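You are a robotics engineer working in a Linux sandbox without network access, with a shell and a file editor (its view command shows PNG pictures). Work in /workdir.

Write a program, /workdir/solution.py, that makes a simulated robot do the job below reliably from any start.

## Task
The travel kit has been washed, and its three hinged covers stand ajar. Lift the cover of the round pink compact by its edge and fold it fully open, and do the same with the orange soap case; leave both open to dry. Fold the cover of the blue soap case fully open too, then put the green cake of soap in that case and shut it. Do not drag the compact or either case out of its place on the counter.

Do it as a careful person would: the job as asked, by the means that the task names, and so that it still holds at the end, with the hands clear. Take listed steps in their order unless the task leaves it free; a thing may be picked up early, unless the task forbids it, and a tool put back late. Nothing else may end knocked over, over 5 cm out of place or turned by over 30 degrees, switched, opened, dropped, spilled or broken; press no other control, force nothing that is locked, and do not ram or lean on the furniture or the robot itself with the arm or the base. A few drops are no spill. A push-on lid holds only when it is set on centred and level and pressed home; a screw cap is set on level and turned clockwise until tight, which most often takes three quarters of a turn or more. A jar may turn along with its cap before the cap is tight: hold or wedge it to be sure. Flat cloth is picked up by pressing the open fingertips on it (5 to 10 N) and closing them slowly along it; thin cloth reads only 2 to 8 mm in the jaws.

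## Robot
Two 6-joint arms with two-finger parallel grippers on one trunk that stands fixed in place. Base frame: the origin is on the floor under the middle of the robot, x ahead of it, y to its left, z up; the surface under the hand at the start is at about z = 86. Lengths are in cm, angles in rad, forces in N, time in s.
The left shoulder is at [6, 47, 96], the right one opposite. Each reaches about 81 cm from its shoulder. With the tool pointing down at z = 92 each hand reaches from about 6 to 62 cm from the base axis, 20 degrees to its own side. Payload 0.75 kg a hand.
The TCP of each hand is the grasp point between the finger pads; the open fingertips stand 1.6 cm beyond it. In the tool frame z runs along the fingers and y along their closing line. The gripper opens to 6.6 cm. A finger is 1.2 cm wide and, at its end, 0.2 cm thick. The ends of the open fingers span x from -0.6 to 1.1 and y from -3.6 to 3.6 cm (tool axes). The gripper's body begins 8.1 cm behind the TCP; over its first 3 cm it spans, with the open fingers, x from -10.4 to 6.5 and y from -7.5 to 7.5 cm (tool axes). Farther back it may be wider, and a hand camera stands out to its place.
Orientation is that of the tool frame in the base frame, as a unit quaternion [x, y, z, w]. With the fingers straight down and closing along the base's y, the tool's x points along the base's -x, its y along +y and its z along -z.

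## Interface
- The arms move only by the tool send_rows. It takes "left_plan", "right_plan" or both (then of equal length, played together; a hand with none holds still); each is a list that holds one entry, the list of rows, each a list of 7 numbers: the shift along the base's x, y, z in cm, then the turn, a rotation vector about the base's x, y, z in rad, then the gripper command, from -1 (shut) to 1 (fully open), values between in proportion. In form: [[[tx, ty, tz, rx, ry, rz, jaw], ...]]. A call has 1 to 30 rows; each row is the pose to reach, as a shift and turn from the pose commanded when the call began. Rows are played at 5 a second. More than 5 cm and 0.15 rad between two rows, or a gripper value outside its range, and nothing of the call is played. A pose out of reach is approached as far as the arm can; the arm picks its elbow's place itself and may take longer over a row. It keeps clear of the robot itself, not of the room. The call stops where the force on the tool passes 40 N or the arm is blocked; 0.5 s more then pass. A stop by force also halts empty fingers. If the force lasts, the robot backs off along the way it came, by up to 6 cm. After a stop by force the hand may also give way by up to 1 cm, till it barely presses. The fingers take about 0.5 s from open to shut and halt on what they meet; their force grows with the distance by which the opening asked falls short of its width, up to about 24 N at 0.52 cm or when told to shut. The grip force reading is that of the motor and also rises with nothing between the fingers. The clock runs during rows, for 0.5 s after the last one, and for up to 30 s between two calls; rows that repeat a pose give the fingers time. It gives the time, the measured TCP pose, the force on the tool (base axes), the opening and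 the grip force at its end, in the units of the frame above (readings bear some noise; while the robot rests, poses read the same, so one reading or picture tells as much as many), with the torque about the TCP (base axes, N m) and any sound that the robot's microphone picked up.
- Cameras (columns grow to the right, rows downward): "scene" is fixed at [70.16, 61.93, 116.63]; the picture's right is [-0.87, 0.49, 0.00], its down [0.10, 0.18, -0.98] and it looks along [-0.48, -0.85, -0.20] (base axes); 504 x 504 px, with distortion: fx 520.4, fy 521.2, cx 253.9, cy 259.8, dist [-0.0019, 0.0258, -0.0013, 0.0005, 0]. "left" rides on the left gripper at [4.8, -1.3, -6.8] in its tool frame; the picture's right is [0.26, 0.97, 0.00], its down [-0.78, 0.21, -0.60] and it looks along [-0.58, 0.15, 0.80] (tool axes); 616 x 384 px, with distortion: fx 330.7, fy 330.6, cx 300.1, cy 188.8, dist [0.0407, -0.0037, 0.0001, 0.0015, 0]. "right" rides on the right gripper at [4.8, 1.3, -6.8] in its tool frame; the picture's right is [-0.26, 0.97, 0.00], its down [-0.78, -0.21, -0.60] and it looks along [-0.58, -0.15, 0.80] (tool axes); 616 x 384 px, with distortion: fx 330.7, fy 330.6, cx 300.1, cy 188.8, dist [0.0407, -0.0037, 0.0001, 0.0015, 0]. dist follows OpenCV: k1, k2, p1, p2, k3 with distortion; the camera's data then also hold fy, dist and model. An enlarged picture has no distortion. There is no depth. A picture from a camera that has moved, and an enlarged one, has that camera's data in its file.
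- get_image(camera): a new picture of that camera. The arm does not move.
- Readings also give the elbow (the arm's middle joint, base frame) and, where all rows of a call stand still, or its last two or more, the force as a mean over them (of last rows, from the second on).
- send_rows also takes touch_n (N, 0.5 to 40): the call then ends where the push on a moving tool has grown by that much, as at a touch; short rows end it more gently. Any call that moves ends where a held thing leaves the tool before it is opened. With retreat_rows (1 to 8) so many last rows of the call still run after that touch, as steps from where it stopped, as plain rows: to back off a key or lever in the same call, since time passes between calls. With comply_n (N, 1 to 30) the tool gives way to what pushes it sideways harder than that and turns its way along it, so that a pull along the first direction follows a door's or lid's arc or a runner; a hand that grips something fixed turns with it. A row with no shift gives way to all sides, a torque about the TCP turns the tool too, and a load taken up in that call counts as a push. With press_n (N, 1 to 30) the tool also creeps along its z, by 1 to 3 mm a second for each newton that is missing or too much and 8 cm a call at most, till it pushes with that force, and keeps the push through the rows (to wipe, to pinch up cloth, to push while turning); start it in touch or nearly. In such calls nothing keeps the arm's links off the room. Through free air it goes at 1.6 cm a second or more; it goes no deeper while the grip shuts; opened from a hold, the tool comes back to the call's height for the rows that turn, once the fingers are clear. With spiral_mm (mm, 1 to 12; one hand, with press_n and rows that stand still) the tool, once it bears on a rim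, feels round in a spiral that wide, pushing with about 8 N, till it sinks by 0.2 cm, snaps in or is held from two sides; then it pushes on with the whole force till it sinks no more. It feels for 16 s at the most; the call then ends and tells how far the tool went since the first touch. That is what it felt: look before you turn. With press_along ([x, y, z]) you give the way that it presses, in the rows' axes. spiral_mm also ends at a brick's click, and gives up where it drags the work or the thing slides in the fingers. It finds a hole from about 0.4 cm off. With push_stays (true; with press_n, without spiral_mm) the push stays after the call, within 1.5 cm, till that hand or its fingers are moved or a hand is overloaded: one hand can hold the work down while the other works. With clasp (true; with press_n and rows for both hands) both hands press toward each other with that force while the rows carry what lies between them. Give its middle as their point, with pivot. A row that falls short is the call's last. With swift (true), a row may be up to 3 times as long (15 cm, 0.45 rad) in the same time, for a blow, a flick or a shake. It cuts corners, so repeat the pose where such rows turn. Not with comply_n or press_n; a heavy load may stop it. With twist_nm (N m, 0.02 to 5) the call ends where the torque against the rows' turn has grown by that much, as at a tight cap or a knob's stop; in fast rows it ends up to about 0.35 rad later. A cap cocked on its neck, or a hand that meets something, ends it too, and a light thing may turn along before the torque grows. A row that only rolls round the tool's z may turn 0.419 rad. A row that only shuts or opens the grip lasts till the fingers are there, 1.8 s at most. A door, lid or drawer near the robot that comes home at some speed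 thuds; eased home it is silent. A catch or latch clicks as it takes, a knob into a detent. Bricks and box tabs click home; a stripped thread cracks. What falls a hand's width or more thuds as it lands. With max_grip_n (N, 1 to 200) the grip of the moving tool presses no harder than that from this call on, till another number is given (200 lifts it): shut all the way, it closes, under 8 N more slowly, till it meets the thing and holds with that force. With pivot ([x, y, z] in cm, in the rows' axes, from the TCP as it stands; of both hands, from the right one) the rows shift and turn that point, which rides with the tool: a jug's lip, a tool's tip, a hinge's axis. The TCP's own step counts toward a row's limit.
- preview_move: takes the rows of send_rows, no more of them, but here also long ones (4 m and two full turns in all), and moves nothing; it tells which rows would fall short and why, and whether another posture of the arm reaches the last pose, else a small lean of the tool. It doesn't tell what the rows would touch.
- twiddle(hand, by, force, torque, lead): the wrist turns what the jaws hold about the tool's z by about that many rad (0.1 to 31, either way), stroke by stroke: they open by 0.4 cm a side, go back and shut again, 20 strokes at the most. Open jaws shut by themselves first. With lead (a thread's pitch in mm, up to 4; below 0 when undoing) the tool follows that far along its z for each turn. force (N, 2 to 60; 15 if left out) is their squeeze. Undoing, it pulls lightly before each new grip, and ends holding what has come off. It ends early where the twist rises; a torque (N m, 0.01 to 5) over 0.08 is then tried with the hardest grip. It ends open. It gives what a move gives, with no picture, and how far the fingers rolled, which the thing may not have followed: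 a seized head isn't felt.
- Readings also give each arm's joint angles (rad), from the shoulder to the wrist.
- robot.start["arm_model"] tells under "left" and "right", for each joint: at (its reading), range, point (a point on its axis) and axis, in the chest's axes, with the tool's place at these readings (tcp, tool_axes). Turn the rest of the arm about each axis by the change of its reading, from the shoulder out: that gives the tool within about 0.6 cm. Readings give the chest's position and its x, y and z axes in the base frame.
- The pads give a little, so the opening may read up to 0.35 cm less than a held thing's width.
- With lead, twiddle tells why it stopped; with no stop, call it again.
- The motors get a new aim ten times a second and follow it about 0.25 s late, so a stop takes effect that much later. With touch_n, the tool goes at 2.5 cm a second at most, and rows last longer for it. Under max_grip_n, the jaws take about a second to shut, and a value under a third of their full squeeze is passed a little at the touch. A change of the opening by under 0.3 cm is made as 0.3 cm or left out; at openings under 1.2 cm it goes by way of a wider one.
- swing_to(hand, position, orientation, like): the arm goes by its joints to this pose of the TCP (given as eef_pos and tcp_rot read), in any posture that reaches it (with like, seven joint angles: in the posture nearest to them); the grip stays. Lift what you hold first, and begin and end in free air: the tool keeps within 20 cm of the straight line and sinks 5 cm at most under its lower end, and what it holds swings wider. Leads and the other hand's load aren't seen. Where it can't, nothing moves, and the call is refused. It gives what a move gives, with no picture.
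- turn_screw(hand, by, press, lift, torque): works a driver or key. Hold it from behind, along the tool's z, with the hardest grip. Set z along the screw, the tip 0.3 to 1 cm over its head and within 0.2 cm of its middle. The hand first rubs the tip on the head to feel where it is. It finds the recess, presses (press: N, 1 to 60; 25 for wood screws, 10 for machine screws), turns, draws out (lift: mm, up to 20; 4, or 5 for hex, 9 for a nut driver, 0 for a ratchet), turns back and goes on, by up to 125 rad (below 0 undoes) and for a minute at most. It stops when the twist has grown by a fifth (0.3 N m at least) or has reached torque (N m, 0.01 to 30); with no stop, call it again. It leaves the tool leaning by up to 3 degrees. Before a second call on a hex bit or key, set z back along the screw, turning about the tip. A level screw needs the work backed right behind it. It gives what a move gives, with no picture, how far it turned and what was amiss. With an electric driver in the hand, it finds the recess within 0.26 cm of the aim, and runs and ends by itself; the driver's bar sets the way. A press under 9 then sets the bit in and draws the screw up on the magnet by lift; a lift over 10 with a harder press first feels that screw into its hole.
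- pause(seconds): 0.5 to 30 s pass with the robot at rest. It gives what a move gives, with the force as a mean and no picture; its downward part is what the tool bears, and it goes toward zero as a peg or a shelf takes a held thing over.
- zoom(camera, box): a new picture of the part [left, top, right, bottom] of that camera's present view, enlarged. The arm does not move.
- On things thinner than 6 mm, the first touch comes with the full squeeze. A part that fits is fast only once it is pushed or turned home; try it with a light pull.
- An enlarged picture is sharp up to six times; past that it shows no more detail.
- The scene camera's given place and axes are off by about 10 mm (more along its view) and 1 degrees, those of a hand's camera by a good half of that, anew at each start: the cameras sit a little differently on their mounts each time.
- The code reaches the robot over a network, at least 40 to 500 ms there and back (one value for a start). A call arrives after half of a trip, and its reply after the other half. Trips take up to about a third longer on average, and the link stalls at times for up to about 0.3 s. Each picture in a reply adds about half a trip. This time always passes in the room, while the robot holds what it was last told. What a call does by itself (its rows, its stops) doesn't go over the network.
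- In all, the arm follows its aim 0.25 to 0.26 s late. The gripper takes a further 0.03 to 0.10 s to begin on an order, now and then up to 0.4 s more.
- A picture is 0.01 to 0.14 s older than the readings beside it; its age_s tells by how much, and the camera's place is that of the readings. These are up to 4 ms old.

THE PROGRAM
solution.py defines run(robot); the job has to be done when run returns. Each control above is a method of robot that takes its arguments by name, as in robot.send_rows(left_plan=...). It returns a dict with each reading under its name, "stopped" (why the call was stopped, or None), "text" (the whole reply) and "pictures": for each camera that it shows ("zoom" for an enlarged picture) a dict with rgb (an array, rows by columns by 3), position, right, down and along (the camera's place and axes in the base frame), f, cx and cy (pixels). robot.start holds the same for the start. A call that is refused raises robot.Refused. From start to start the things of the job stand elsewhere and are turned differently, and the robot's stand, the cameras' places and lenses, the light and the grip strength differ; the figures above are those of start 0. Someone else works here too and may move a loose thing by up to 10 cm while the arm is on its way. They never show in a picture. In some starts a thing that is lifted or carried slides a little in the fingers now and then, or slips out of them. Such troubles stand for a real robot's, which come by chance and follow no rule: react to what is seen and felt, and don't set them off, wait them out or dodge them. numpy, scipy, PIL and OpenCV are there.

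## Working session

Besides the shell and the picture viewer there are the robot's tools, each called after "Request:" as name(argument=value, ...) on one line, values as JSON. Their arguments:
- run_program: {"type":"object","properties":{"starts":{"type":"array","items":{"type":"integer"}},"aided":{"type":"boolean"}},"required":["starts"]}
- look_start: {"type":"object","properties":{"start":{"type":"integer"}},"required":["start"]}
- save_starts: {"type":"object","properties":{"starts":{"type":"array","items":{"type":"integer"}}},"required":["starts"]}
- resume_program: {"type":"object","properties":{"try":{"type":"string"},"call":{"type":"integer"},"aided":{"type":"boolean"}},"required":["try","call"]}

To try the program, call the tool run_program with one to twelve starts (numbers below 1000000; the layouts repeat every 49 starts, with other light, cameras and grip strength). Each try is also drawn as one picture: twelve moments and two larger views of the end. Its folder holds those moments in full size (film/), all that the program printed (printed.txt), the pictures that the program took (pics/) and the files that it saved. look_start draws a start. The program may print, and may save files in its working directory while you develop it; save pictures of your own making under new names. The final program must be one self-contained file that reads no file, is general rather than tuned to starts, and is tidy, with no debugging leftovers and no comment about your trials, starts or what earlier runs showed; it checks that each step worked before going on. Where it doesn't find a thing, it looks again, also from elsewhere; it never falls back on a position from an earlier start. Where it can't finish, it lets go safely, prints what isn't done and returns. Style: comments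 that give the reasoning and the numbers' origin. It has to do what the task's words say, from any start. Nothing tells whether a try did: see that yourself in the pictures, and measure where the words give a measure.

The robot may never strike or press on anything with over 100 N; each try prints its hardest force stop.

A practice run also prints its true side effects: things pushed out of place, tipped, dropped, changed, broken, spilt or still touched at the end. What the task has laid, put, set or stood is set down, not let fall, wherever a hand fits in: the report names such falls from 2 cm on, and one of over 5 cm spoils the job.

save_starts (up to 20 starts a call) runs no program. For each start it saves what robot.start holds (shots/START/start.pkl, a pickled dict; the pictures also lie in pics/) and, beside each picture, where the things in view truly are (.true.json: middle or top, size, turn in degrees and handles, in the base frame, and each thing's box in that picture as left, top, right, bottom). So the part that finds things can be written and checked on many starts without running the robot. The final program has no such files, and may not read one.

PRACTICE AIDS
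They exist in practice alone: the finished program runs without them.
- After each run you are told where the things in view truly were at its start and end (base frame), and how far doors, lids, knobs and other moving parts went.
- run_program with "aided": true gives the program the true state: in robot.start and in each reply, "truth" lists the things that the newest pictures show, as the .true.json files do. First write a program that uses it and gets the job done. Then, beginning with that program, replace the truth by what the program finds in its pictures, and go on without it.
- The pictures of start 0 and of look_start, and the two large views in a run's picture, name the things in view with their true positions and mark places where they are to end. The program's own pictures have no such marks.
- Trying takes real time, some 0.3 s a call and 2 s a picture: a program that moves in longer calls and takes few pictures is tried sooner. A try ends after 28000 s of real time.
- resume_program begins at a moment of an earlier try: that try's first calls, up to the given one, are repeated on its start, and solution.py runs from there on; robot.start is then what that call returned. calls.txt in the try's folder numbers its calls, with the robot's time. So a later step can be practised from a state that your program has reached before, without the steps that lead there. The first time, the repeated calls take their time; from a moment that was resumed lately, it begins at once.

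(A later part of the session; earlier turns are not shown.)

```bash
cd /workdir; cat src/60_open.py
```

```text
# ---------------------------------------------------------------- opening a cover
# The hinges are stiffer than the bases are heavy: a cover that is simply lifted tips its base.
# So one hand does both jobs. The shut fingers go in from the side; the lower one holds the base
# down by its rim, and the upper one lifts the cover by its edge as they spread. The hand rolls
# so that neither finger slides on what it touches, for a sliding finger would drag the base.


class Stroke(NamedTuple):
    """One spreading of the fingers, on the +y side of a thing's frame."""
    held: tuple  # where the lower finger presses on the base
    lifted: tuple  # where the upper finger meets the cover's edge, from the hinge in the cover's frame
    backs: tuple  # how far behind their tips the two fingers touch
    across: tuple  # and where: 0.5 in their middle, 1 at their edge nearest the hinge
    until: float  # the greatest cover angle (degrees)
    bearings: range  # from where the hand may come (degrees): 0 is the front, 90 the side
    cost: float = 0  # for planning: strokes off the middle shift the base, and short levers need more force
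    steady: float = 0  # up to this opening the hand does not roll
    overshoot: float = 0.3  # the fingers open this much past the hinge's stop, to cover errors of place


# A case takes two strokes: its slit is only wide enough near the front, and from there the fingers
# cannot spread all the way. There is a stroke for each side that a hand may have to come from. The
# figures come from the shapes: the shut fingers pass the slit with 3 mm to spare, the lower tip comes
# down inside the walls, the upper one keeps out of the crack at the hinge, and the gripper's wide
# rail stays as high over the counter as can be. In a second stroke from the front, the lower finger
# is braced against the wall, so the upper one may slide on the cover.
STROKES = {Case: [Stroke((-3.2, 0, 3.2), (-7.45, 0, 0.07), (1.2, 3.6), (0.5, 0.5), 62, range(0, 19, 6)),
                  Stroke((-3.0, 4.4, 3.2), (-6.55, 4.55, 0), (1.05, 2.85), (1, 0.55), 66, range(21, 54, 4), 0.25),
                  Stroke((-2.8, 4.6, 3.2), (-6.0, 4.85, 0), (0.95, 2.4), (1, 0.6), 66, range(53, 74, 4), 0.3),
                  Stroke((-2.6, 4.72, 3.2), (-5.6, 4.9, 0), (0.85, 2.0), (1, 0.65), 66, range(70, 106, 4), 0.3),
                  Stroke((-3.2, 0, 3.2), (-2, 0, 0), (2.9, 0), (0.5, 0.5), 180, range(0, 7, 6), steady=4.2),
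                  Stroke((-3.2, 1.2, 3.2), (-2, 0, 0), (2.9, 0), (1, 0.5), 180, range(14, 57, 7), 0.1, steady=4.2),
                  Stroke((-1.9, 4.8, 3.2), (-4.3, 5, 0), (1.4, 3.4), (1, 1), 180, range(40, 125, 7), 0.3),
                  Stroke((-2.1, 4.8, 3.2), (-4.7, 5, 0), (1.2, 4.2), (1, 1), 180, range(54, 125, 7), 0.3),
                  Stroke((0, 4.8, 3.2), (-5.4, 5, 0), (1.2, 4.2), (1, 1), 180, range(89, 132, 7), 1.0),
                  Stroke((-2.3, 4.8, 3.2), (-3.8, 5, 0), (1.4, 3.4), (1, 1), 180, range(54, 111, 7), 1.0),
                  Stroke((-2.3, 4.8, 3.2), (-3.6, 5, 0), (2.2, 3.2), (1, 1), 180, range(47, 62, 7), 1.0)],
           Compact: [Stroke((-1.1, 2.15, 1.0), (-4.1, 3.45, 0), (0, 2.6), (1, 1), 180, range(32, 100, 6), overshoot=0)]}
HOLD_DOWN = 13  # N on the base; with half of that, the fingers' taper squeezes it out from between them


@cache
def spread_poses(shape, stroke, flank, upper, bearing):
    """Poses (place, tool axes, opening, cover angle) of a stroke in the thing's frame. `flank` is
    the side (+-y) that it works on and `upper` the finger (+-y) that lifts."""
    held = np.array(stroke.held) * [1, flank, 1]
    toward = np.array([-np.cos(bearing), flank * np.sin(bearing), 0.8])
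    angles = np.arange(10, 170, 2) * DEG
    chords = np.array([shape.hinge + about_y(a) @ (np.array(stroke.lifted) * [1, flank, 1]) - held for a in angles])

    def contact(lifting, opening):
        high, low, _, outer = finger_section(stroke.backs[lifting])
        return np.array([(high + low) / 2 + (high - low) * (stroke.across[lifting] - 0.5) * upper * flank,
                         upper * (2 * lifting - 1) * (opening / 2 + outer), TIP - stroke.backs[lifting]])

    def pose(opening, angle):
        # The span between the fingers' contacts is the chord from the held place to the lifted one.
        span = contact(1, max(opening, stroke.steady)) - contact(0, max(opening, stroke.steady))
        reached = np.interp(np.linalg.norm(span), np.linalg.norm(chords, axis=1), angles)
        chord = np.array([np.interp(reached, angles, part) for part in chords.T])
        tool = axes(chord, toward) @ axes(span, -UP).T
        angle = reached if opening > stroke.steady or not stroke.steady else angle
        place = held - tool @ contact(0, opening)
        # Where another part of the finger gets to the cover first, the cover is farther on.
        finger = both_fingers(FINGER, opening)[upper < 0] @ tool.T + place
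        while angle < np.pi and from_cover(shape, finger, angle).min() < -0.05:
            angle += DEG
        return place, tool, opening, angle

    def poses(openings):
        found = [pose(0.0, 20 * DEG)]
        for opening in openings:
            found.append(pose(opening, found[-1][3]))
        return found

    # The gripper makes no step of under 0.3 cm, and reaches openings under 1.2 cm by way of a wider one.
    _, _, openings, results = zip(*poses(np.linspace(1.3, FULL_GAP, 15)))
    last = np.interp(min(stroke.until * DEG, shape.full_open), results, openings)
    last = min(last + stroke.overshoot * (stroke.until * DEG > shape.full_open), FULL_GAP)
    return poses(np.linspace(1.3, last, int((last - 1.3) / 0.36) + 1))


def opening_choices(thing, goal):
    """Strokes that fit under the cover as it stands, each from its widest opening that leaves a
    good slit (or else from shut), with their cost."""
    def slit(place, tool, opening, angle):
        fingers = np.vstack(both_fingers(FINGER, opening)) @ tool.T + place
        return from_cover(thing.shape, fingers, thing.pose[3]).min() if angle < thing.pose[3] else 0.0

    for stroke in STROKES[thing.shape]:
        if stroke.until * DEG > thing.pose[3] + 15 * DEG:
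            for flank, upper, bearing in product((1, -1), (1, -1), stroke.bearings):
                poses = spread_poses(thing.shape, stroke, flank, upper, bearing * DEG)
                if goal < thing.shape.full_open:
                    poses = poses[:3] + [pose for pose in poses[3:] if pose[3] < goal]
                while len(poses) > 3 and slit(*poses[1]) > 0.45:
                    poses = poses[1:]
                if slit(*poses[0]) > 0.15:
                    place, tool, _, angle = poses[-1]
                    yield (shortfall(slit(*poses[0]), 0.6) + stroke.cost,
                           [backed_off(poses[0]), *poses, backed_off((place, tool, 0.0, angle))])
```

```bash
cd /workdir; cat src/10_base.py src/20_things.py
```

```text
"""Opens the compact and both soap cases of the travel kit, puts the soap into the blue case and shuts it.

Things are found and measured by fitting their outlines to pictures of the hand cameras, and the same
fits calibrate the arms. Every move on a thing is planned in that thing's frame, is preceded by a fresh
look at it, and is followed by another that checks the result. Lengths are in cm, angles in rad.
"""
import re
from contextlib import contextmanager, suppress
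from copy import copy
from functools import cache, partial
from itertools import islice, product
from typing import NamedTuple

import cv2
import numpy as np
from scipy.ndimage import map_coordinates
from scipy.spatial.transform import Rotation

DEG = np.pi / 180
UP = np.array([0.0, 0.0, 1.0])
COUNTER = 86.0  # height of the counter, from the robot's description
SIDES = {"left": -1, "right": 1}


class GiveUp(Exception):
    """A step cannot be done."""


def turn(vector):
    return cv2.Rodrigues(np.asarray(vector, float))[0]


def turn_vector(matrix):
    return Rotation.from_matrix(matrix).as_rotvec()


def about_y(angle):
    c, s = np.cos(angle), np.sin(angle)
    return np.array([[c, 0, s], [0, 1, 0], [-s, 0, c]])


def about_z(angle):
    c, s = np.cos(angle), np.sin(angle)
    return np.array([[c, -s, 0], [s, c, 0], [0, 0, 1]])


def unit(vector):
    return vector / np.linalg.norm(vector)


def axes(first, second):
    """A right-handed frame along `first`, its second axis as near to `second` as can be."""
    first = unit(first)
    second = unit(second - first * (second @ first))
    return np.c_[first, second, np.cross(first, second)]


def wrap(angle):
    return (angle + np.pi) % (2 * np.pi) - np.pi


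def shortfall(value, wanted):
    """A planning cost: 0 where a margin is as large as wanted, 1 where there is none."""
    return max(0.0, 1 - value / wanted) ** 2


# ---------------------------------------------------------------- arm and hand geometry
# Link lengths and joint ranges are those of robot.start["arm_model"]; the upper arm has a
# 6 cm crank at the elbow. Joints: waist, shoulder, elbow, forearm roll, wrist pitch, tool roll.

UPPER_ARM, FOREARM, WRIST_TO_TCP, CRANK = 30.594, 30.0, 19.97, np.arctan2(6, 30)
# The ranges are narrowed so that the arm is never quite stretched and the wrist never straight:
# the robot's own solver then has one posture to choose from.
JOINT_LOW = np.array([-2.9, -1.7, CRANK + 0.22, -2.95, 0.22, -2.95])
JOINT_HIGH = np.array([2.9, 1.17, 2.95, 2.95, 2.12, 2.95])


def shoulder(side):
    return np.array([6.0, -47.0 * SIDES[side], 96.0])


def forward(side, q):
    """Place and axes of the TCP at these joint angles."""
    s = SIDES[side]
    waist = about_z(s * q[0])
    forearm = waist @ about_y(q[1] + q[2])
    tool = forearm @ about_z(s * q[3]) @ about_y(q[4]) @ about_z(s * q[5])
    elbow = shoulder(side) + UPPER_ARM * (waist @ about_y(q[1] + CRANK))[:, 2]
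    return elbow + FOREARM * forearm[:, 2] + WRIST_TO_TCP * tool[:, 2], tool


def inverse(side, place, tool):
    """Joint angles for a TCP pose, elbow up. Out of reach, the elbow comes out below its range."""
    s = SIDES[side]
    wrist = place - WRIST_TO_TCP * tool[:, 2] - shoulder(side)
    heading = np.arctan2(wrist[1], wrist[0])
    cosine = (wrist @ wrist - UPPER_ARM ** 2 - FOREARM ** 2) / (2 * UPPER_ARM * FOREARM)
    bend = np.arccos(np.clip(cosine, -1, 1))
    lean = (np.arctan2(np.hypot(*wrist[:2]), wrist[2])
            - np.arctan2(FOREARM * np.sin(bend), UPPER_ARM + FOREARM * np.cos(bend)))
    m = (about_z(heading) @ about_y(lean + bend)).T @ tool
    return np.array([s * heading, lean - CRANK, bend + CRANK, s * np.arctan2(m[1, 2], m[0, 2]),
                     np.arccos(np.clip(m[2, 2], -1, 1)), s * np.arctan2(m[2, 1], -m[2, 0])])


def joint_margin(q):
    """How far (rad) these postures stay inside the joint ranges; below 0 they are unusable."""
    return min(np.min(q - JOINT_LOW), np.min(JOINT_HIGH - q))


def posture_cost(q):
    """The planning cost of these postures. With its elbow bent by under 0.65 rad, an arm reads
    its joints' friction as up to 40 N, which sets off the force stop."""
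    margin, bend = joint_margin(q), np.min(q[..., 2]) - CRANK
    return shortfall(margin, 0.25) + 30 * shortfall(bend, 0.85) + shortfall(bend, 1.3) if margin > 0 else np.inf


FULL_GAP, TIP = 6.6, 1.6  # widest opening; fingertips beyond the TCP


def finger_section(back):
    """A finger's cross-section `back` cm behind its tip, as measured in pictures of the hand:
    its two edges along the tool's x, and its inner and outer face beyond half the opening."""
    return (np.minimum(0.69 + 0.28 * back, 2.95), -np.minimum(0.3 + 0.36 * back, 2.8),
            0.02 + 0.095 * np.minimum(back, 4.6), np.minimum(0.15 + 0.47 * back, 2.65))


def finger_points(backs, across):
    high, low, inner, outer = finger_section(backs)
    return np.vstack([np.c_[low + (high - low) * share, face, TIP - backs]
                      for share in np.linspace(0, 1, across) for face in (inner, outer)])


def block_points(x0, x1, half_y, back0, back1):
    """Points on a block: close together on its edges, lest a thin cover pass between them."""
    spans = ((x0, x1), (-half_y, half_y), (TIP - back1, TIP - back0))

    def grid(*steps):
        lines = [np.linspace(a, b, int((b - a) / step) + 2) for (a, b), step in zip(spans, steps)]
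        return np.stack(np.meshgrid(*lines), -1).reshape(-1, 3)

    return np.unique(np.vstack([grid(*np.roll(steps, k)) for steps in ((0.6, 99, 99), (1.5, 1.5, 99)) for k in range(3)]), axis=0)


FINGER = finger_points(np.r_[np.arange(0, 5, 0.35), 5.5:9.5:1.0], 3)
# Behind the fingers: their rail, the motor and wrist, and a camera housing to either side.
HAND_BODY = np.vstack([block_points(-2, 2, 7.5, 9.4, 12), block_points(-3.7, 3.2, 3.5, 12, 23),
                       block_points(2, 6.5, 2.8, 9.4, 11.8), block_points(-11, -3.7, 2.3, 11.2, 15)])
FOREARM_END = np.array(list(product((-3, 3), (-3, 0, 3), range(-18, 1, 3))))  # along z up to the wrist


def both_fingers(points, gap):
    one = points + [0, gap / 2, 0]
    return [one, one * [1, -1, 1]]


def hand_points(gap):
    return np.vstack([*both_fingers(FINGER, gap), HAND_BODY])


def camera_mount(side):
    """The hand camera's nominal place and axes (right, down, along) in the tool frame."""
    s = SIDES[side]
    return (np.array([4.753, 1.263 * s, -6.82]),
            axes(np.array([-0.2561 * s, 0.9666, 0.0]), np.array([-0.7755, -0.2055 * s, -0.597])))


# ---------------------------------------------------------------- the things
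# A thing's frame has its origin under its middle on the counter, x toward the hinge (across the
# soap) and y along the hinge (along the soap). Sizes are measured from outlines in pictures.

def ring(half_x, half_y, radius, z):
    """A rectangle with round corners at height z."""
    angle = np.repeat(np.arange(4), 6) * np.pi / 2 + np.tile(np.linspace(0, np.pi / 2, 6), 4)
    corner = np.repeat([[1, 1], [-1, 1], [-1, -1], [1, -1]], 6, 0) * [half_x - radius, half_y - radius]
    return np.c_[corner + radius * np.c_[np.cos(angle), np.sin(angle)], np.full(24, z)]


def slab(half_x, half_y, radius, z0, z1, lower_edge=0.0, upper_edge=0.0):
    """Corner points of a rounded block; its lower and upper edges are rounded by the given radii."""
    rings = []
    for edge, z, inward in ((lower_edge, z0, 1), (upper_edge, z1, -1)):
        for angle in (0, np.pi / 4, np.pi / 2) if edge else (0,):
            inset = edge * (1 - np.sin(angle))
            rings.append(ring(half_x - inset, half_y - inset, max(radius - inset, 0.01),
                              z + inward * edge * (1 - np.cos(angle))))
    return np.vstack(rings)


def disc(radius, z0, z1):
    angle = np.arange(32) * np.pi / 16
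    return np.vstack([np.c_[radius * np.cos(angle), radius * np.sin(angle), np.full(32, z)] for z in (z0, z1)])


def pillow():
    def squarish(degrees, power):
        circle = np.c_[np.cos(degrees * DEG), np.sin(degrees * DEG)]
        return np.sign(circle) * np.abs(circle) ** (2 / power)

    outline = squarish(np.arange(0, 360, 15), 2.8) * [2.63, 4.03]
    return np.vstack([np.c_[outline * scale, np.full(24, 1.3 + 1.33 * height)]
                      for scale, height in squarish(np.arange(-75, 76, 25), 4.2)])


def box_distance(points, middle, half):
    beyond = np.abs(points - middle) - half
    return np.linalg.norm(np.maximum(beyond, 0), axis=-1) + np.minimum(beyond.max(-1), 0)


def slab_distance(points, middle, half, radius):
    """Signed distance from a block whose upright edges are rounded."""
    offset = points - middle
    aside = box_distance(offset[:, :2], 0, np.array(half[:2]) - radius)
    return box_distance(np.c_[np.maximum(aside, 0), offset[:, 2]], 0, (radius, half[2]))


class Case:
    """A soap case: an open box of 6.8 x 10 x 3.2 with 0.2 walls, and a cover with a tab."""
    hinge, least_open, full_open = np.array([3.4, 0, 3.3]), 0.0, 130 * DEG
    base = slab(3.4, 5, 1.23, 0.13, 3.12, lower_edge=0.48)
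    cover = [slab(3.4, 5, 1.21, 0, 1.12, 0.52, 0.52) - [3.35, 0, 0], slab(0.5, 1.21, 0.1, 0.12, 0.4) - [6.85, 0, 0]]

    @staticmethod
    def base_distance(points):
        return np.maximum(slab_distance(points, (0, 0, 1.6), (3.4, 5, 1.6), 1.2),
                          -slab_distance(points, (0, 0, 5.3), (3.2, 4.8, 5), 1.0))

    @staticmethod
    def cover_distance(points):
        return np.minimum(slab_distance(points, (-3.4, 0, 0.55), (3.4, 5, 0.55), 1.2),
                          box_distance(points, (-7.0, 0, 0.27), (0.45, 1.2, 0.2)))


class Compact:
    """The compact: two discs of 7 cm across, with powder in the lower one. It stands ajar, and is
    never taken to be shut, for its base alone has that outline too."""
    hinge, least_open, full_open = np.array([3.5, 0, 1.1]), 32 * DEG, 125 * DEG
    base = disc(3.48, 0.05, 1.0)
    cover = [disc(3.43, 0, 0.56) - [3.45, 0, 0]]
    powder = disc(2.79, 1.0, 1.02)

    @staticmethod
    def base_distance(points):
        return slab_distance(points, (0, 0, 0.5), (3.5, 3.5, 0.5), 3.5)

    @staticmethod
    def cover_distance(points):
        return slab_distance(points, (-3.5, 0, 0.3), (3.5, 3.5, 0.3), 3.5)


class Soap:
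    """The cake of soap: a pillow of 5.2 x 8 x 2.6."""
    hinge, least_open, full_open = np.zeros(3), 0.0, 0.0
    base, cover = pillow(), []

    @staticmethod
    def base_distance(points):
        return box_distance(points, (0, 0, 1.3), (1.8, 3.2, 0.5)) - 0.8


def from_cover(shape, points, angle):
    """Signed distance of points in a thing's frame from its cover at this angle."""
    return shape.cover_distance((points - shape.hinge) @ about_y(angle))


class Colour(NamedTuple):
    """Hue (degrees), its width and the least saturation, from pictures under many lights."""
    hue: float
    width: float
    saturation: float


PINK, BEIGE, ORANGE = Colour(338, 22, 0.05), Colour(28, 14, 0.10), Colour(27, 16, 0.20)
BLUE, GREEN = Colour(221, 16, 0.20), Colour(142, 19, 0.10)


class Thing:
    """A thing of the job. Its pose is (x, y, heading of its frame, angle of its cover)."""

    def __init__(self, name, shape, colour):
        self.name, self.shape, self.colour = name, shape, colour
        self.pose = None

    def frame(self, pose=None):
        x, y, heading, _ = self.pose if pose is None else pose
        return np.array([x, y, COUNTER]), about_z(heading)

    @contextmanager
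    def supposed_at(self, pose):
        """Suppose the thing to have another pose, for planning ahead."""
        self.pose, known = pose, self.pose
        yield
        self.pose = known

    def solids(self, angle):
        """The convex parts in the thing's frame, the base first."""
        return [self.shape.base] + [part @ about_y(angle).T + self.shape.hinge for part in self.shape.cover]

    def placed(self, poses):
        """Tool poses (place, axes, ...) in the thing's frame, taken to the base frame."""
        origin, heading = self.frame()
        return [(origin + heading @ place, heading @ tool, *rest) for place, tool, *rest in poses]

    def distance(self, points):
        """Signed distance of points in the base frame from the thing."""
        origin, heading = self.frame()
        local = (points - origin) @ heading
        distance = self.shape.base_distance(local)
        if self.shape.cover:
            distance = np.minimum(distance, from_cover(self.shape, local, self.pose[3]))
        return distance
```

```bash
cd /workdir; cat src/40_world.py src/50_arm.py src/55_plan.py
```

```text
# ---------------------------------------------------------------- what is known
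# The hands are not where their readings say. One Kalman filter therefore estimates, from all
# pictures, the things' poses together with each arm's errors: six joint offsets, the shift (3)
# and tilt (2) of its foot, and the shift (3) and turn (3) of its camera on the mount.

ARM_SPREAD = np.r_[np.array([0.8, 1, 1, 2.5, 2.5, 2.5]) * DEG, [0.4] * 3, [0.5 * DEG] * 2, [0.6] * 3, [0.5 * DEG] * 3]
# What that model leaves unexplained in one picture: shift, turn, cover angle.
VIEW_NOISE = np.diag(np.r_[[0.08] * 3, [0.4 * DEG] * 3, 0.7 * DEG] ** 2)
NEW_SPREAD = np.array([2.0, 2.0, 15 * DEG, 15 * DEG])  # of a pose that was only guessed
POSE_PARTS = [0, 1, 5, 6]  # where a pose's four numbers stand among those of a Fit
FAIR_FIT, GOOD_FIT = 0.52, 0.66  # right fits mostly reach 0.7; a base that fits without its cover, up to 0.6

# The counter is bare round the kit and in front of it. Clutter begins this far behind and beside
# the kit's outer things, and is this tall: a jug and cups on the right, spools on the left.
TALL_CLUTTER = 14.5
CLUTTER = [("compact", (3.5, -18), TALL_CLUTTER), ("compact", (16, -5.5), 6), ("orange", (5, 18), 6)]
# A row of machines stands along the wall. Their low feet begin 6 cm before it, and a lever rises
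# from HEADROOM to overhang the counter by 12.5 cm.
BACK_ROW, HEADROOM = 73.0, 24.0
TRUNK_RADIUS = 6.0


class World:
    def __init__(self):
        self.compact, self.soap = Thing("the pink compact", Compact, PINK), Thing("the soap", Soap, GREEN)
        self.orange, self.blue = Thing("the orange case", Case, ORANGE), Thing("the blue case", Case, BLUE)
        self.things = [self.compact, self.orange, self.blue, self.soap]
        self.state = np.zeros(50)
        self.spread = np.diag(np.r_[ARM_SPREAD, ARM_SPREAD, np.tile(NEW_SPREAD, 4)] ** 2)
        self.slot = {"left": slice(0, 17), "right": slice(17, 34)}
        self.slot.update({thing: slice(34 + 4 * k, 38 + 4 * k) for k, thing in enumerate(self.things)})

    def tool_pose(self, side, q, errors=None):
        """The true pose of the TCP at these joint readings."""
        errors = self.state[self.slot[side]] if errors is None else errors
        place, tool = forward(side, q + errors[:6])
        tilt = turn([*errors[9:11], 0])
        return tilt @ (place - shoulder(side)) + shoulder(side) + errors[6:9], tilt @ tool

    def joints(self, side, place, tool):
        """The joint readings at which the TCP truly has this pose."""
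        errors = self.state[self.slot[side]]
        tilt = turn([*errors[9:11], 0])
        place = (place - shoulder(side) - errors[6:9]) @ tilt + shoulder(side)
        return inverse(side, place, tilt.T @ tool) - errors[:6]

    def clearance(self, points, but=()):
        """The least distance of these points from the things (but those named), and that from the
        parts of the counter that hold clutter. Glass and dark levers do not show well in pictures,
        so the hand stays out of those parts altogether."""
        x, height = points[:, 0], points[:, 2] - COUNTER
        if any(thing.pose is None for thing in self.things):
            return np.full(2, height.min() - TALL_CLUTTER)
        distances = []
        for neighbour, (back, aside), tall in CLUTTER:
            corner = getattr(self, neighbour).pose[:2] + [back, aside]
            middle = (corner[0] + 50, corner[1] + np.sign(aside) * 50, COUNTER)
            distances.append(slab_distance(points, middle, (50, 50, tall), 5))
        distances += [np.maximum(BACK_ROW - 6 - x, height - 4.5), BACK_ROW - x,
                      np.maximum(BACK_ROW - 12.5 - x, (HEADROOM - height - 0.55 * (x - BACK_ROW)) * 0.88),
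                      np.hypot(x, points[:, 1]) - TRUNK_RADIUS]
        return np.array([min(thing.distance(points).min() for thing in self.things if thing not in but), np.min(distances)])

    def blue_open(self):
        return self.blue.supposed_at(np.r_[self.blue.pose[:3], Case.full_open])

    def free_angle(self, thing):
        """How far a cover can open and still leave the blue case's cover room to swing."""
        origin, heading = self.blue.frame()
        sweep = np.vstack([part for angle in np.linspace(0, Case.full_open, 27) for part in self.blue.solids(angle)[1:]])
        sweep = np.vstack([sweep, between(sweep, parts=4)]) @ heading.T + origin
        origin, heading = thing.frame()
        for angle in np.arange(thing.shape.full_open, 90 * DEG, -5 * DEG):
            # A stroke that ends short of the hinge's stop ends less exactly, and needs more room.
            if from_cover(thing.shape, (sweep - origin) @ heading, angle).min() > (0.4 if angle == thing.shape.full_open else 1.1):
                break
        return angle

    def camera_pose(self, side, q, errors=None):
        errors = self.state[self.slot[side]] if errors is None else errors
        place, tool = self.tool_pose(side, q, errors)
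        offset, mount = camera_mount(side)
        return place + tool @ (offset + errors[11:14]), tool @ turn(errors[14:]) @ mount

    def set_camera(self, view):
        """Give a view its best known camera pose, and mask its fingers."""
        view.place, view.axes = self.camera_pose(view.side, view.joints)
        place, tool = self.tool_pose(view.side, view.joints)
        view.free[:] = 1
        view.hide([finger @ tool.T + place for finger in both_fingers(finger_points(np.array([0, 6.0]), 2), view.gap)])

    def update(self, effect, noise, change, gained):
        """Take in a fit that had `effect @ spread @ effect.T + noise` as its prior."""
        prior = np.linalg.inv(effect @ self.spread @ effect.T + noise)
        gain = self.spread @ effect.T @ prior
        self.state += gain @ change
        self.spread -= gain @ (np.linalg.inv(prior) - np.linalg.inv(prior + gained)) @ gain.T
        for thing in self.things:
            if thing.pose is not None:
                thing.pose = self.state[self.slot[thing]].copy()

    def learn_mount(self, view):
        """Calibrate a camera on its fingers, before any thing was measured with it."""
        effect = np.eye(len(self.state))[self.slot[view.side]][11:]
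        noise = np.diag(np.r_[[0.05] * 3, [0.2 * DEG] * 3] ** 2)
        error, gained, quality = fit_fingers(view, effect @ self.spread @ effect.T + noise)
        if quality > 0.7:
            self.update(effect, noise, error - effect @ self.state, gained)
        return quality > 0.7

    def reset(self, thing, pose, spread=NEW_SPREAD):
        """Forget all about a thing but this rough pose."""
        slot = self.slot[thing]
        thing.pose = self.state[slot] = np.array(pose, float)
        self.spread[slot, :] = self.spread[:, slot] = 0
        self.spread[slot, slot] = np.diag(spread ** 2)

    def loosen(self, thing, spread):
        """Allow for a thing having moved by about this much."""
        self.spread[self.slot[thing], self.slot[thing]] += np.diag(spread ** 2)

    def arm_effect(self, view, origin):
        """How each of the arm's errors makes a thing at `origin` appear shifted and turned."""
        effect = np.zeros((7, len(self.state)))
        slot = self.slot[view.side]
        for k, nudge in enumerate(np.eye(17) * 1e-4):
            place, frame = self.camera_pose(view.side, view.joints, self.state[slot] + nudge)
            back = view.axes @ frame.T
            effect[:6, slot.start + k] = np.r_[back @ (origin - place) + view.place - origin, turn_vector(back)] / 1e-4
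        return effect

    def track(self, view, thing, least_quality=FAIR_FIT, least_seen=0.5):
        """Refine a thing's pose if the view shows it where it was believed to be."""
        origin, heading = thing.frame()
        effect = self.arm_effect(view, origin)
        effect[POSE_PARTS, self.slot[thing]] = np.eye(4)
        spread = effect @ self.spread @ effect.T + VIEW_NOISE
        fit = Fit(view, thing, origin, heading, thing.pose[3], spread)
        # 30 is far out for a chi-square of seven numbers: the thing has moved, or this is not it.
        if fit.quality < least_quality or fit.seen < least_seen or fit.change @ np.linalg.solve(spread, fit.change) > 30:
            return None
        self.update(effect, VIEW_NOISE, fit.change, fit.gained)
        self.set_camera(view)
        return fit

    def fit_free(self, view, thing, pose, spread):
        """Fit a thing near a supposed pose without learning from it. Gives the fit and the pose."""
        origin, heading = thing.frame(pose)
        effect = self.arm_effect(view, origin)
        own = np.zeros((7, 4))
        own[POSE_PARTS, range(4)] = spread
        whole = effect @ self.spread @ effect.T + VIEW_NOISE + own @ own.T
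        fit = Fit(view, thing, origin, heading, pose[3], whole)
        scaled = np.linalg.solve(whole, fit.change)
        pose = pose + spread * (own.T @ scaled)
        if fit.change @ scaled > 30 or not thing.shape.least_open - 8 * DEG < pose[3] < thing.shape.full_open + 8 * DEG:
            fit.quality = 0.0
        return fit, pose

    def candidates(self, view, thing, anywhere):
        """Fits of a thing with their poses: near its last place, and anywhere in the view if asked."""
        angles = np.arange(thing.shape.least_open, thing.shape.full_open + 0.1, 16 * DEG)
        guesses = [np.r_[thing.pose[:3], angle] for angle in angles] if thing.pose is not None else []
        guesses += guess_poses(view, thing, angles) if anywhere else []
        found = [self.fit_free(view, thing, pose, NEW_SPREAD) for pose in guesses]
        return [(fit, pose) for fit, pose in found if fit.seen > 0.5 and pose[0] < BACK_ROW - 7]

    def find(self, views, thing):
        """Search views for a thing. Each candidate is tried in all of them. One view alone can
        mistake which way a cover faces, or take clutter of a like colour for the thing, so it is
        only searched near the thing's last place, and has to fit well."""
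        for view in views:
            self.set_camera(view)
        found = sorted((c for view in views for c in self.candidates(view, thing, len(views) > 1)),
                       key=lambda c: -c[0].quality)
        tried = []
        for fit, pose in found:
            if fit.quality < FAIR_FIT or len(tried) == 8:
                break
            if any(np.all(np.abs(np.r_[pose[:2] - other[:2], wrap(pose[2:] - other[2:])]) < NEW_SPREAD)
                   for *_, other in tried):
                continue
            fits = [self.fit_free(view, thing, pose, NEW_SPREAD / 2)[0] for view in views]
            tried.append((sum(f.length * f.seen * (f.quality - 0.45) for f in fits if f.seen > 0.5), fit.quality, pose))
        score, quality, pose = max(tried, key=lambda t: t[0], default=(0, 0, None))
        if score <= 0 or (len(views) == 1 and quality < GOOD_FIT):
            return False
        self.reset(thing, pose)
        tracked = False
        for view in views:
            self.set_camera(view)
            tracked |= self.track(view, thing) is not None
        return tracked

    def soap_in_case(self, view):
        """Whether the soap lies down in the blue case: seen from above, it then fills a third to a half
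        of the case's mouth, and none of it shows over the rim."""
        origin, heading = self.blue.frame()
        green = view.mask(GREEN)
        masks = []
        for outline in (ring(3.6, 5.2, 1.4, 3.2), slab(4.4, 6, 2, 3.2, 5)):
            masks.append(np.zeros_like(view.free))
            cv2.fillConvexPoly(masks[-1], np.round(view.hull(outline @ heading.T + origin)).astype(np.int32), 1)
        mouth, around = masks[0] > 0, masks[1] > masks[0]
        return green[mouth].sum() > 0.15 * mouth.sum() > 3 * green[around].sum()


# ---------------------------------------------------------------- moving an arm

SAFE_ROOM = 3.0  # clearance wanted on the way; the hand's place is known to about half a centimetre
STRETCHED = CRANK + 0.8  # an elbow angle under which friction alone can read as 40 N
STOP_SAG = np.array([0, 0.6, 0.55, 0, 0, 0]) * DEG  # how far the joints sink below their command after a stop
COMPLIANCE = np.repeat([0.115, 0.27], 3) * DEG / 100  # of the joints, in rad for each N cm, from force readings


class Blocked(Exception):
    """A move was refused, or stopped before its end."""


def joint_lag(q):
    """Where friction and weight leave each joint (rad off its command) after it has moved
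    backward (first row) and forward (second row). Fitted to readings; it grows with the lever (cm)."""
    forearm = FOREARM * np.sin(q[1] + q[2])
    hand = forward("right", np.r_[0, q[1:]])[1][0, 2]
    reach, lever = UPPER_ARM * np.sin(q[1] + CRANK) + forearm + 4 * hand, forearm + 6 * hand
    return np.array([[0.15, 0.056 * reach, 0.03 * lever - 0.1, 0.1, 0.11 + 0.29 * hand, 0.1],
                     [-0.2, 0.008 * reach, 0.012 * lever - 0.48, -0.1, -0.14, -0.2]]) * DEG


def between(postures, step=0.1, parts=None):
    """Postures along the way through these: at most `step` rad apart, or so many for each leg."""
    return np.vstack([np.linspace(a, b, (parts or int(np.abs(b - a).max() / step) + 1) + 1)[1:]
                      for a, b in zip(postures, postures[1:])])


class Arm:
    """Moves one arm along paths of joint readings, commanding ahead by each joint's lag."""

    def __init__(self, robot, world, side):
        self.robot, self.world, self.side = robot, world, side
        self.clicked = False  # whether a catch was heard
        self.read(robot.start)
        self.opening = FULL_GAP  # as commanded
        self.command = self.aim = self.q
        self.forwards = np.zeros(6, int)  # the way that each joint last moved
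        self.extra_lag = np.zeros((2, 6))
        self.in_step = False  # whether self.command is what the robot holds
        # High in front of the own shoulder, out of the other arm's way.
        self.parked = inverse(side, shoulder(side) + [22, 0, 19], about_y(np.pi))

    def read(self, reply):
        self.reply = reply
        self.clicked |= "heard: click" in reply.get("text", "")
        self.q = np.delete(reply[self.side + "_joint angles"], 2)  # the third reading is a dummy
        self.gap = reply[self.side + "_finger_gap"]

    def call(self, control, **arguments):
        try:
            self.read(getattr(self.robot, control)(**arguments))
        except self.robot.Refused as refusal:
            self.aim = self.q
            raise Blocked(refusal) from refusal

    def pose(self, q=None):
        return self.world.tool_pose(self.side, self.q if q is None else q)

    def joints(self, place, tool):
        return self.world.joints(self.side, place, tool)

    def leaning(self, place, tool, force):
        """The joint aims at which the hand, borne at this pose, presses down with this force."""
        q = self.joints(place, tool)
        levers = np.array([self.pose(q + nudge)[0][2] - place[2] for nudge in np.eye(6) * 1e-4]) / 1e-4
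        return q - COMPLIANCE * levers * force

    def room(self, postures, opening=FULL_GAP, but=()):
        """The least clearances of the hand and forearm: from the things, from clutter and from the
        counter. The fingers are let 2 cm nearer to the counter than the hand's body."""
        points, lowest = [], np.inf
        for q in postures:
            place, tool = self.pose(q)
            forearm = about_z(SIDES[self.side] * q[0]) @ about_y(q[1] + q[2])
            points += [hand_points(opening) @ tool.T + place, FOREARM_END @ forearm.T + place - WRIST_TO_TCP * tool[:, 2]]
            lowest = min(lowest, points[-2][-len(HAND_BODY):, 2].min(), points[-2][:, 2].min() + 2)
        return np.r_[self.world.clearance(np.vstack(points), but), lowest - COUNTER - 0.5]

    def send(self, steps, **options):
        """Play (joint command, opening) steps. The robot takes rows relative to its last command."""
        stops = 0
        while steps:
            commands = [self.command] + [q for q, _ in steps]
            steps = [(q, opening) for last, (goal, opening) in zip(commands, steps)
                     for q in np.linspace(last, goal, self.rows_between(last, goal, 4.5) + 1)[1:]]
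            place, tool = forward(self.side, self.command)
            rows = []
            for q, opening in steps[:18]:  # 18 rows turn the tool by well under half a turn
                to_place, to_tool = forward(self.side, q)
                rows.append([*(to_place - place), *turn_vector(to_tool @ tool.T), 2 * opening / FULL_GAP - 1])
            self.call("send_rows", **{self.side + "_plan": [np.array(rows).tolist()]}, **options)
            if not self.reply["stopped"]:
                (self.command, self.opening), steps = steps[len(rows) - 1], steps[len(rows):]
                continue
            self.command, self.in_step, stops = self.q - STOP_SAG, False, stops + 1
            row = re.search(r"row (\d+).*passed its limit", self.reply["stopped"])
            if not row or self.q[2] > STRETCHED or stops > 6:
                self.aim = self.q
                raise Blocked(self.reply["stopped"])
            steps = steps[int(row[1]) - 1:]  # only friction: the move goes on

    def rows_between(self, q0, q1, pace):
        """Rows needed at `pace` cm a row; a row may turn the tool by 0.15 rad at most."""
        place0, tool0 = forward(self.side, q0)
        place1, tool1 = forward(self.side, q0 + (q1 - q0) / 100)
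        return max(1, int(np.ceil(max(100 * np.linalg.norm(place1 - place0) / pace, np.abs(q1 - q0).max() / 0.15,
                                      100 * np.linalg.norm(turn_vector(tool1 @ tool0.T)) / 0.11))))

    def follow(self, path, pace=3.0, hold=1, touching=False, openings=None, **options):
        """Go through these postures. If openings are given, the fingers take each before its move."""
        steps, opening = [(self.command, self.opening)], self.opening
        for k, goal in enumerate(path):
            if openings and openings[k] != opening:
                opening = openings[k]
                steps.append((steps[-1][0], opening))
            count = max(self.rows_between(self.aim, goal, pace), self.rows_between(goal, self.aim, pace))
            self.forwards = np.where(np.abs(goal - self.aim) > 0.03 * DEG, goal > self.aim, self.forwards).astype(int)
            steps += [(aim - (joint_lag(aim) + self.extra_lag)[self.forwards, range(6)], opening)
                      for aim in np.linspace(self.aim, goal, count + 1)[1:]]
            self.aim = goal
        self.send(steps[1:] + steps[-1:] * hold, **options)
        if not touching:  # each move ends about 1 mm off by chance, so the lag is learnt slowly
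            self.extra_lag[self.forwards, range(6)] += 0.15 * np.clip(self.q - self.aim, -0.4 * DEG, 0.4 * DEG)

    def line(self, place, tool, pace=1.5, **options):
        """Move the TCP straight to a pose."""
        start, start_tool = self.pose(self.aim)
        swing = turn_vector(tool @ start_tool.T)
        count = int(max(np.linalg.norm(place - start) / 1.5, np.linalg.norm(swing) / 0.1)) + 1
        path = [self.joints(start + share * (place - start), turn(share * swing) @ start_tool)
                for share in np.arange(1, count + 1) / count]
        if joint_margin(np.array(path)) < -0.12:
            raise Blocked("a straight move leaves the arm's reach")
        self.follow(path, pace=pace, **options)

    def settle(self, tolerance=0.25):
        """Correct what is left between the aim and the readings."""
        goal = self.aim
        for _ in range(2):
            if np.linalg.norm(forward(self.side, self.q)[0] - forward(self.side, goal)[0]) < tolerance:
                break
            self.aim = self.q
            self.follow([goal])

    def set_opening(self, opening, **options):
        if opening != self.opening or options:
            self.send([(self.command, opening)] * 3, **options)

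    def withdraw(self, opening):
        """Let go of whatever the fingers hold or bear on, and back off along them."""
        self.set_opening(opening, max_grip_n=200)
        place, tool = self.pose(self.aim)
        self.follow([self.joints(place - step * tool[:, 2] + 0.2 * UP, tool) for step in (1.5, 3, 4.5)], pace=1.5)

    def get_in_step(self):
        """Only a swing gives the robot an absolute command; a short one upward is harmless."""
        q = np.clip(self.q - [0, 0.05, 0, 0, 0, 0], JOINT_LOW - 0.1, JOINT_HIGH + 0.05)
        place, tool = forward(self.side, q)
        self.call("swing_to", hand=self.side, position=place.tolist(), like=np.insert(q, 2, 0).tolist(),
                  orientation=Rotation.from_matrix(tool).as_quat().tolist())
        self.command, self.aim, self.in_step = q, self.q, not self.reply["stopped"]

    def retreats(self, q):
        """Postures ever farther back from this one: along the fingers and up, then with the shoulder
        and elbow drawn in."""
        place, tool = self.pose(q)
        for back, up in ((0, 0), (3, 0), (3, 3), (0, 5)):
            near = self.joints(place - back * tool[:, 2] + up * UP, tool)
            yield near if joint_margin(near) > 0 and np.abs(near - q).max() < 0.8 else q
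        for share, lift in ((0.3, 0), (0.3, 0.2), (0.6, 0), (0.6, 0.3), (1, 0), (1, 0.3)):
            yield q + (share * (self.parked - q) - [0, lift, 0, 0, 0, 0]) * [0, 1, 1, 0, 0, 0]

    def route(self, start, goal, opening):
        """The shortest of some ways between two postures that has as much room as its ends, or else
        the one with most room. Room from the things counts most, for theirs is measured exactly."""
        wanted = np.clip(self.room([start, goal], opening) - 0.2, 0.2, SAFE_ROOM)
        routes = []
        for corners in zip(self.retreats(start), self.retreats(goal)):
            route = [start, *corners, goal] if routes else [start, goal]
            lacking = np.maximum(wanted - self.room(between(route, 0.04), opening), 0)
            routes.append(([3, 1, 1] @ (lacking / np.maximum(wanted, 1)) ** 2, route))
            if not lacking.any():
                break
        return min(routes, key=lambda entry: entry[0])[1]

    def travel(self, goal, pace=3.0):
        if not self.in_step:
            self.get_in_step()
        self.follow(between(self.route(self.aim, goal, self.opening), 0.4), pace=pace, hold=2)

    def look(self):
        picture = self.robot.get_image(camera=self.side)["pictures"][self.side]
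        view = View(picture, self.side, FULL_GAP if self.opening == FULL_GAP else self.gap)
        self.world.set_camera(view)
        return view

    def viewpoint(self, target, distance, tool, up=0.08):
        """The posture for seeing `target` between the open fingers, `up` rad over the picture's middle."""
        offset, mount = camera_mount(self.side)
        return self.joints(target - tool @ (offset + distance * unit(mount @ [0, -up, 1])), tool)

    def overhead(self, target, distance, swing=0.0):
        """A posture for seeing a spot from above, from the shoulder's side turned by `swing`."""
        heading = np.arctan2(*(target - shoulder(self.side))[1::-1]) + swing
        for lean in np.array([-8, 0, 8, 16, 24, 32]) * DEG:
            q = self.viewpoint(target, distance, about_z(heading) @ about_y(np.pi - lean))
            if joint_margin(q) > 0 and q[2] > STRETCHED - 0.1 and min(self.room([q])) > 1:
                return q
        return None

    def views_of(self, spots):
        """Pictures from above of those (place, distance, swing) that the arm can get to see."""
        views = []
        for spot in spots:
            q = self.overhead(*spot)
            if q is not None:
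                self.travel(q)
                self.set_opening(FULL_GAP)
                views.append(self.look())
        return views

    def lookout(self, thing, near, opening):
        """A posture for a close picture of a thing, with its cost. Best is one that differs little
        from the posture `near`, so that the arm errs alike in both, and from where the hand has a
        free way to it with this opening."""
        tool, target = self.pose(near)[1], thing.frame()[0] + 3.5 * UP
        upright = unit(np.cross(tool[:, 2], -UP) + 1e-6 * tool[:, 1])
        there = np.minimum(self.room([near], opening), SAFE_ROOM)
        found = [(1.0, self.overhead(target, 27))]
        for distance, steeper in product((21, 25, 30), (0, 0.3, 0.6, 0.9, -0.3)):
            q = self.viewpoint(target, distance, turn(steeper * upright) @ tool, up=0.17)
            # Seen from under 35 degrees, a thing stands before clutter that may be of its colour.
            steep = unit(self.world.camera_pose(self.side, q)[0] - target)[2] > np.sin(35 * DEG)
            if steep and joint_margin(q) > 0 and np.abs(q - near).max() < 1.5 and q[2] > STRETCHED - 0.15:
                room = np.minimum(self.room([q]), self.room(between([q, near], 0.06), opening))
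                if min(room - np.minimum(there, 1.5)) > -0.3:
                    found.append((shortfall(min(room - there) + SAFE_ROOM, SAFE_ROOM) + 0.02 * len(found), q))
                if min(room - there) > -0.2:
                    break
        return min((f for f in found if f[1] is not None), key=lambda f: f[0], default=(np.inf, None))

    def park(self):
        self.travel(self.parked)


# ---------------------------------------------------------------- choosing a stroke
# A stroke is a list of poses (place, tool axes, opening, cover angle) in a thing's frame. The first and
# the last are clear of the thing.

APPROACH = 4.0  # the fingers go in and out along their own axis by this far
LEAST_ROOM = -0.45  # the hand's shape and the clutter's parts of the counter are drawn generously


def backed_off(pose, distance=APPROACH):
    place, tool, *rest = pose
    return (place - distance * tool[:, 2], tool, *rest)


def best_plan(arms, thing, choices):
    """Of these (cost, stroke) choices, the one that an arm can do with most reach and room to spare.
    Gives that arm, a lookout for measuring the thing, and the stroke."""
    ranked = []
    for (own_cost, poses), arm in product(choices, arms):
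        postures = np.array([arm.joints(place, tool) for place, tool, _, _ in thing.placed(poses)])
        jerk = np.abs(np.diff(postures[1:-1], axis=0)).max()  # large where the wrist is nearly straight
        if jerk < 0.8:
            ranked.append((own_cost + posture_cost(postures) + 0.2 * jerk, arm, postures, poses))
    least, best = np.inf, None
    for cost, arm, postures, poses in sorted(ranked, key=lambda choice: choice[0]):
        if cost >= least:
            break
        room = np.min([arm.room([postures[k]], poses[k][2], [thing]) for k in (0, 1, -1, -2, *range(2, len(poses) - 2, 2))], 0)
        # An open case tips over at a touch on its cover, so room from the things counts most.
        cost += 3 * shortfall(min(room), SAFE_ROOM) + 20 * shortfall(room[0], 1.2)
        if min(room) > LEAST_ROOM and cost < least:
            extra, lookout = arm.lookout(thing, postures[0], poses[0][2])
            if cost + extra < least:
                least, best = cost + extra, (arm, lookout, poses)
    if best is None:
        raise GiveUp(f"no hand can get at {thing.name}")
    return best
```

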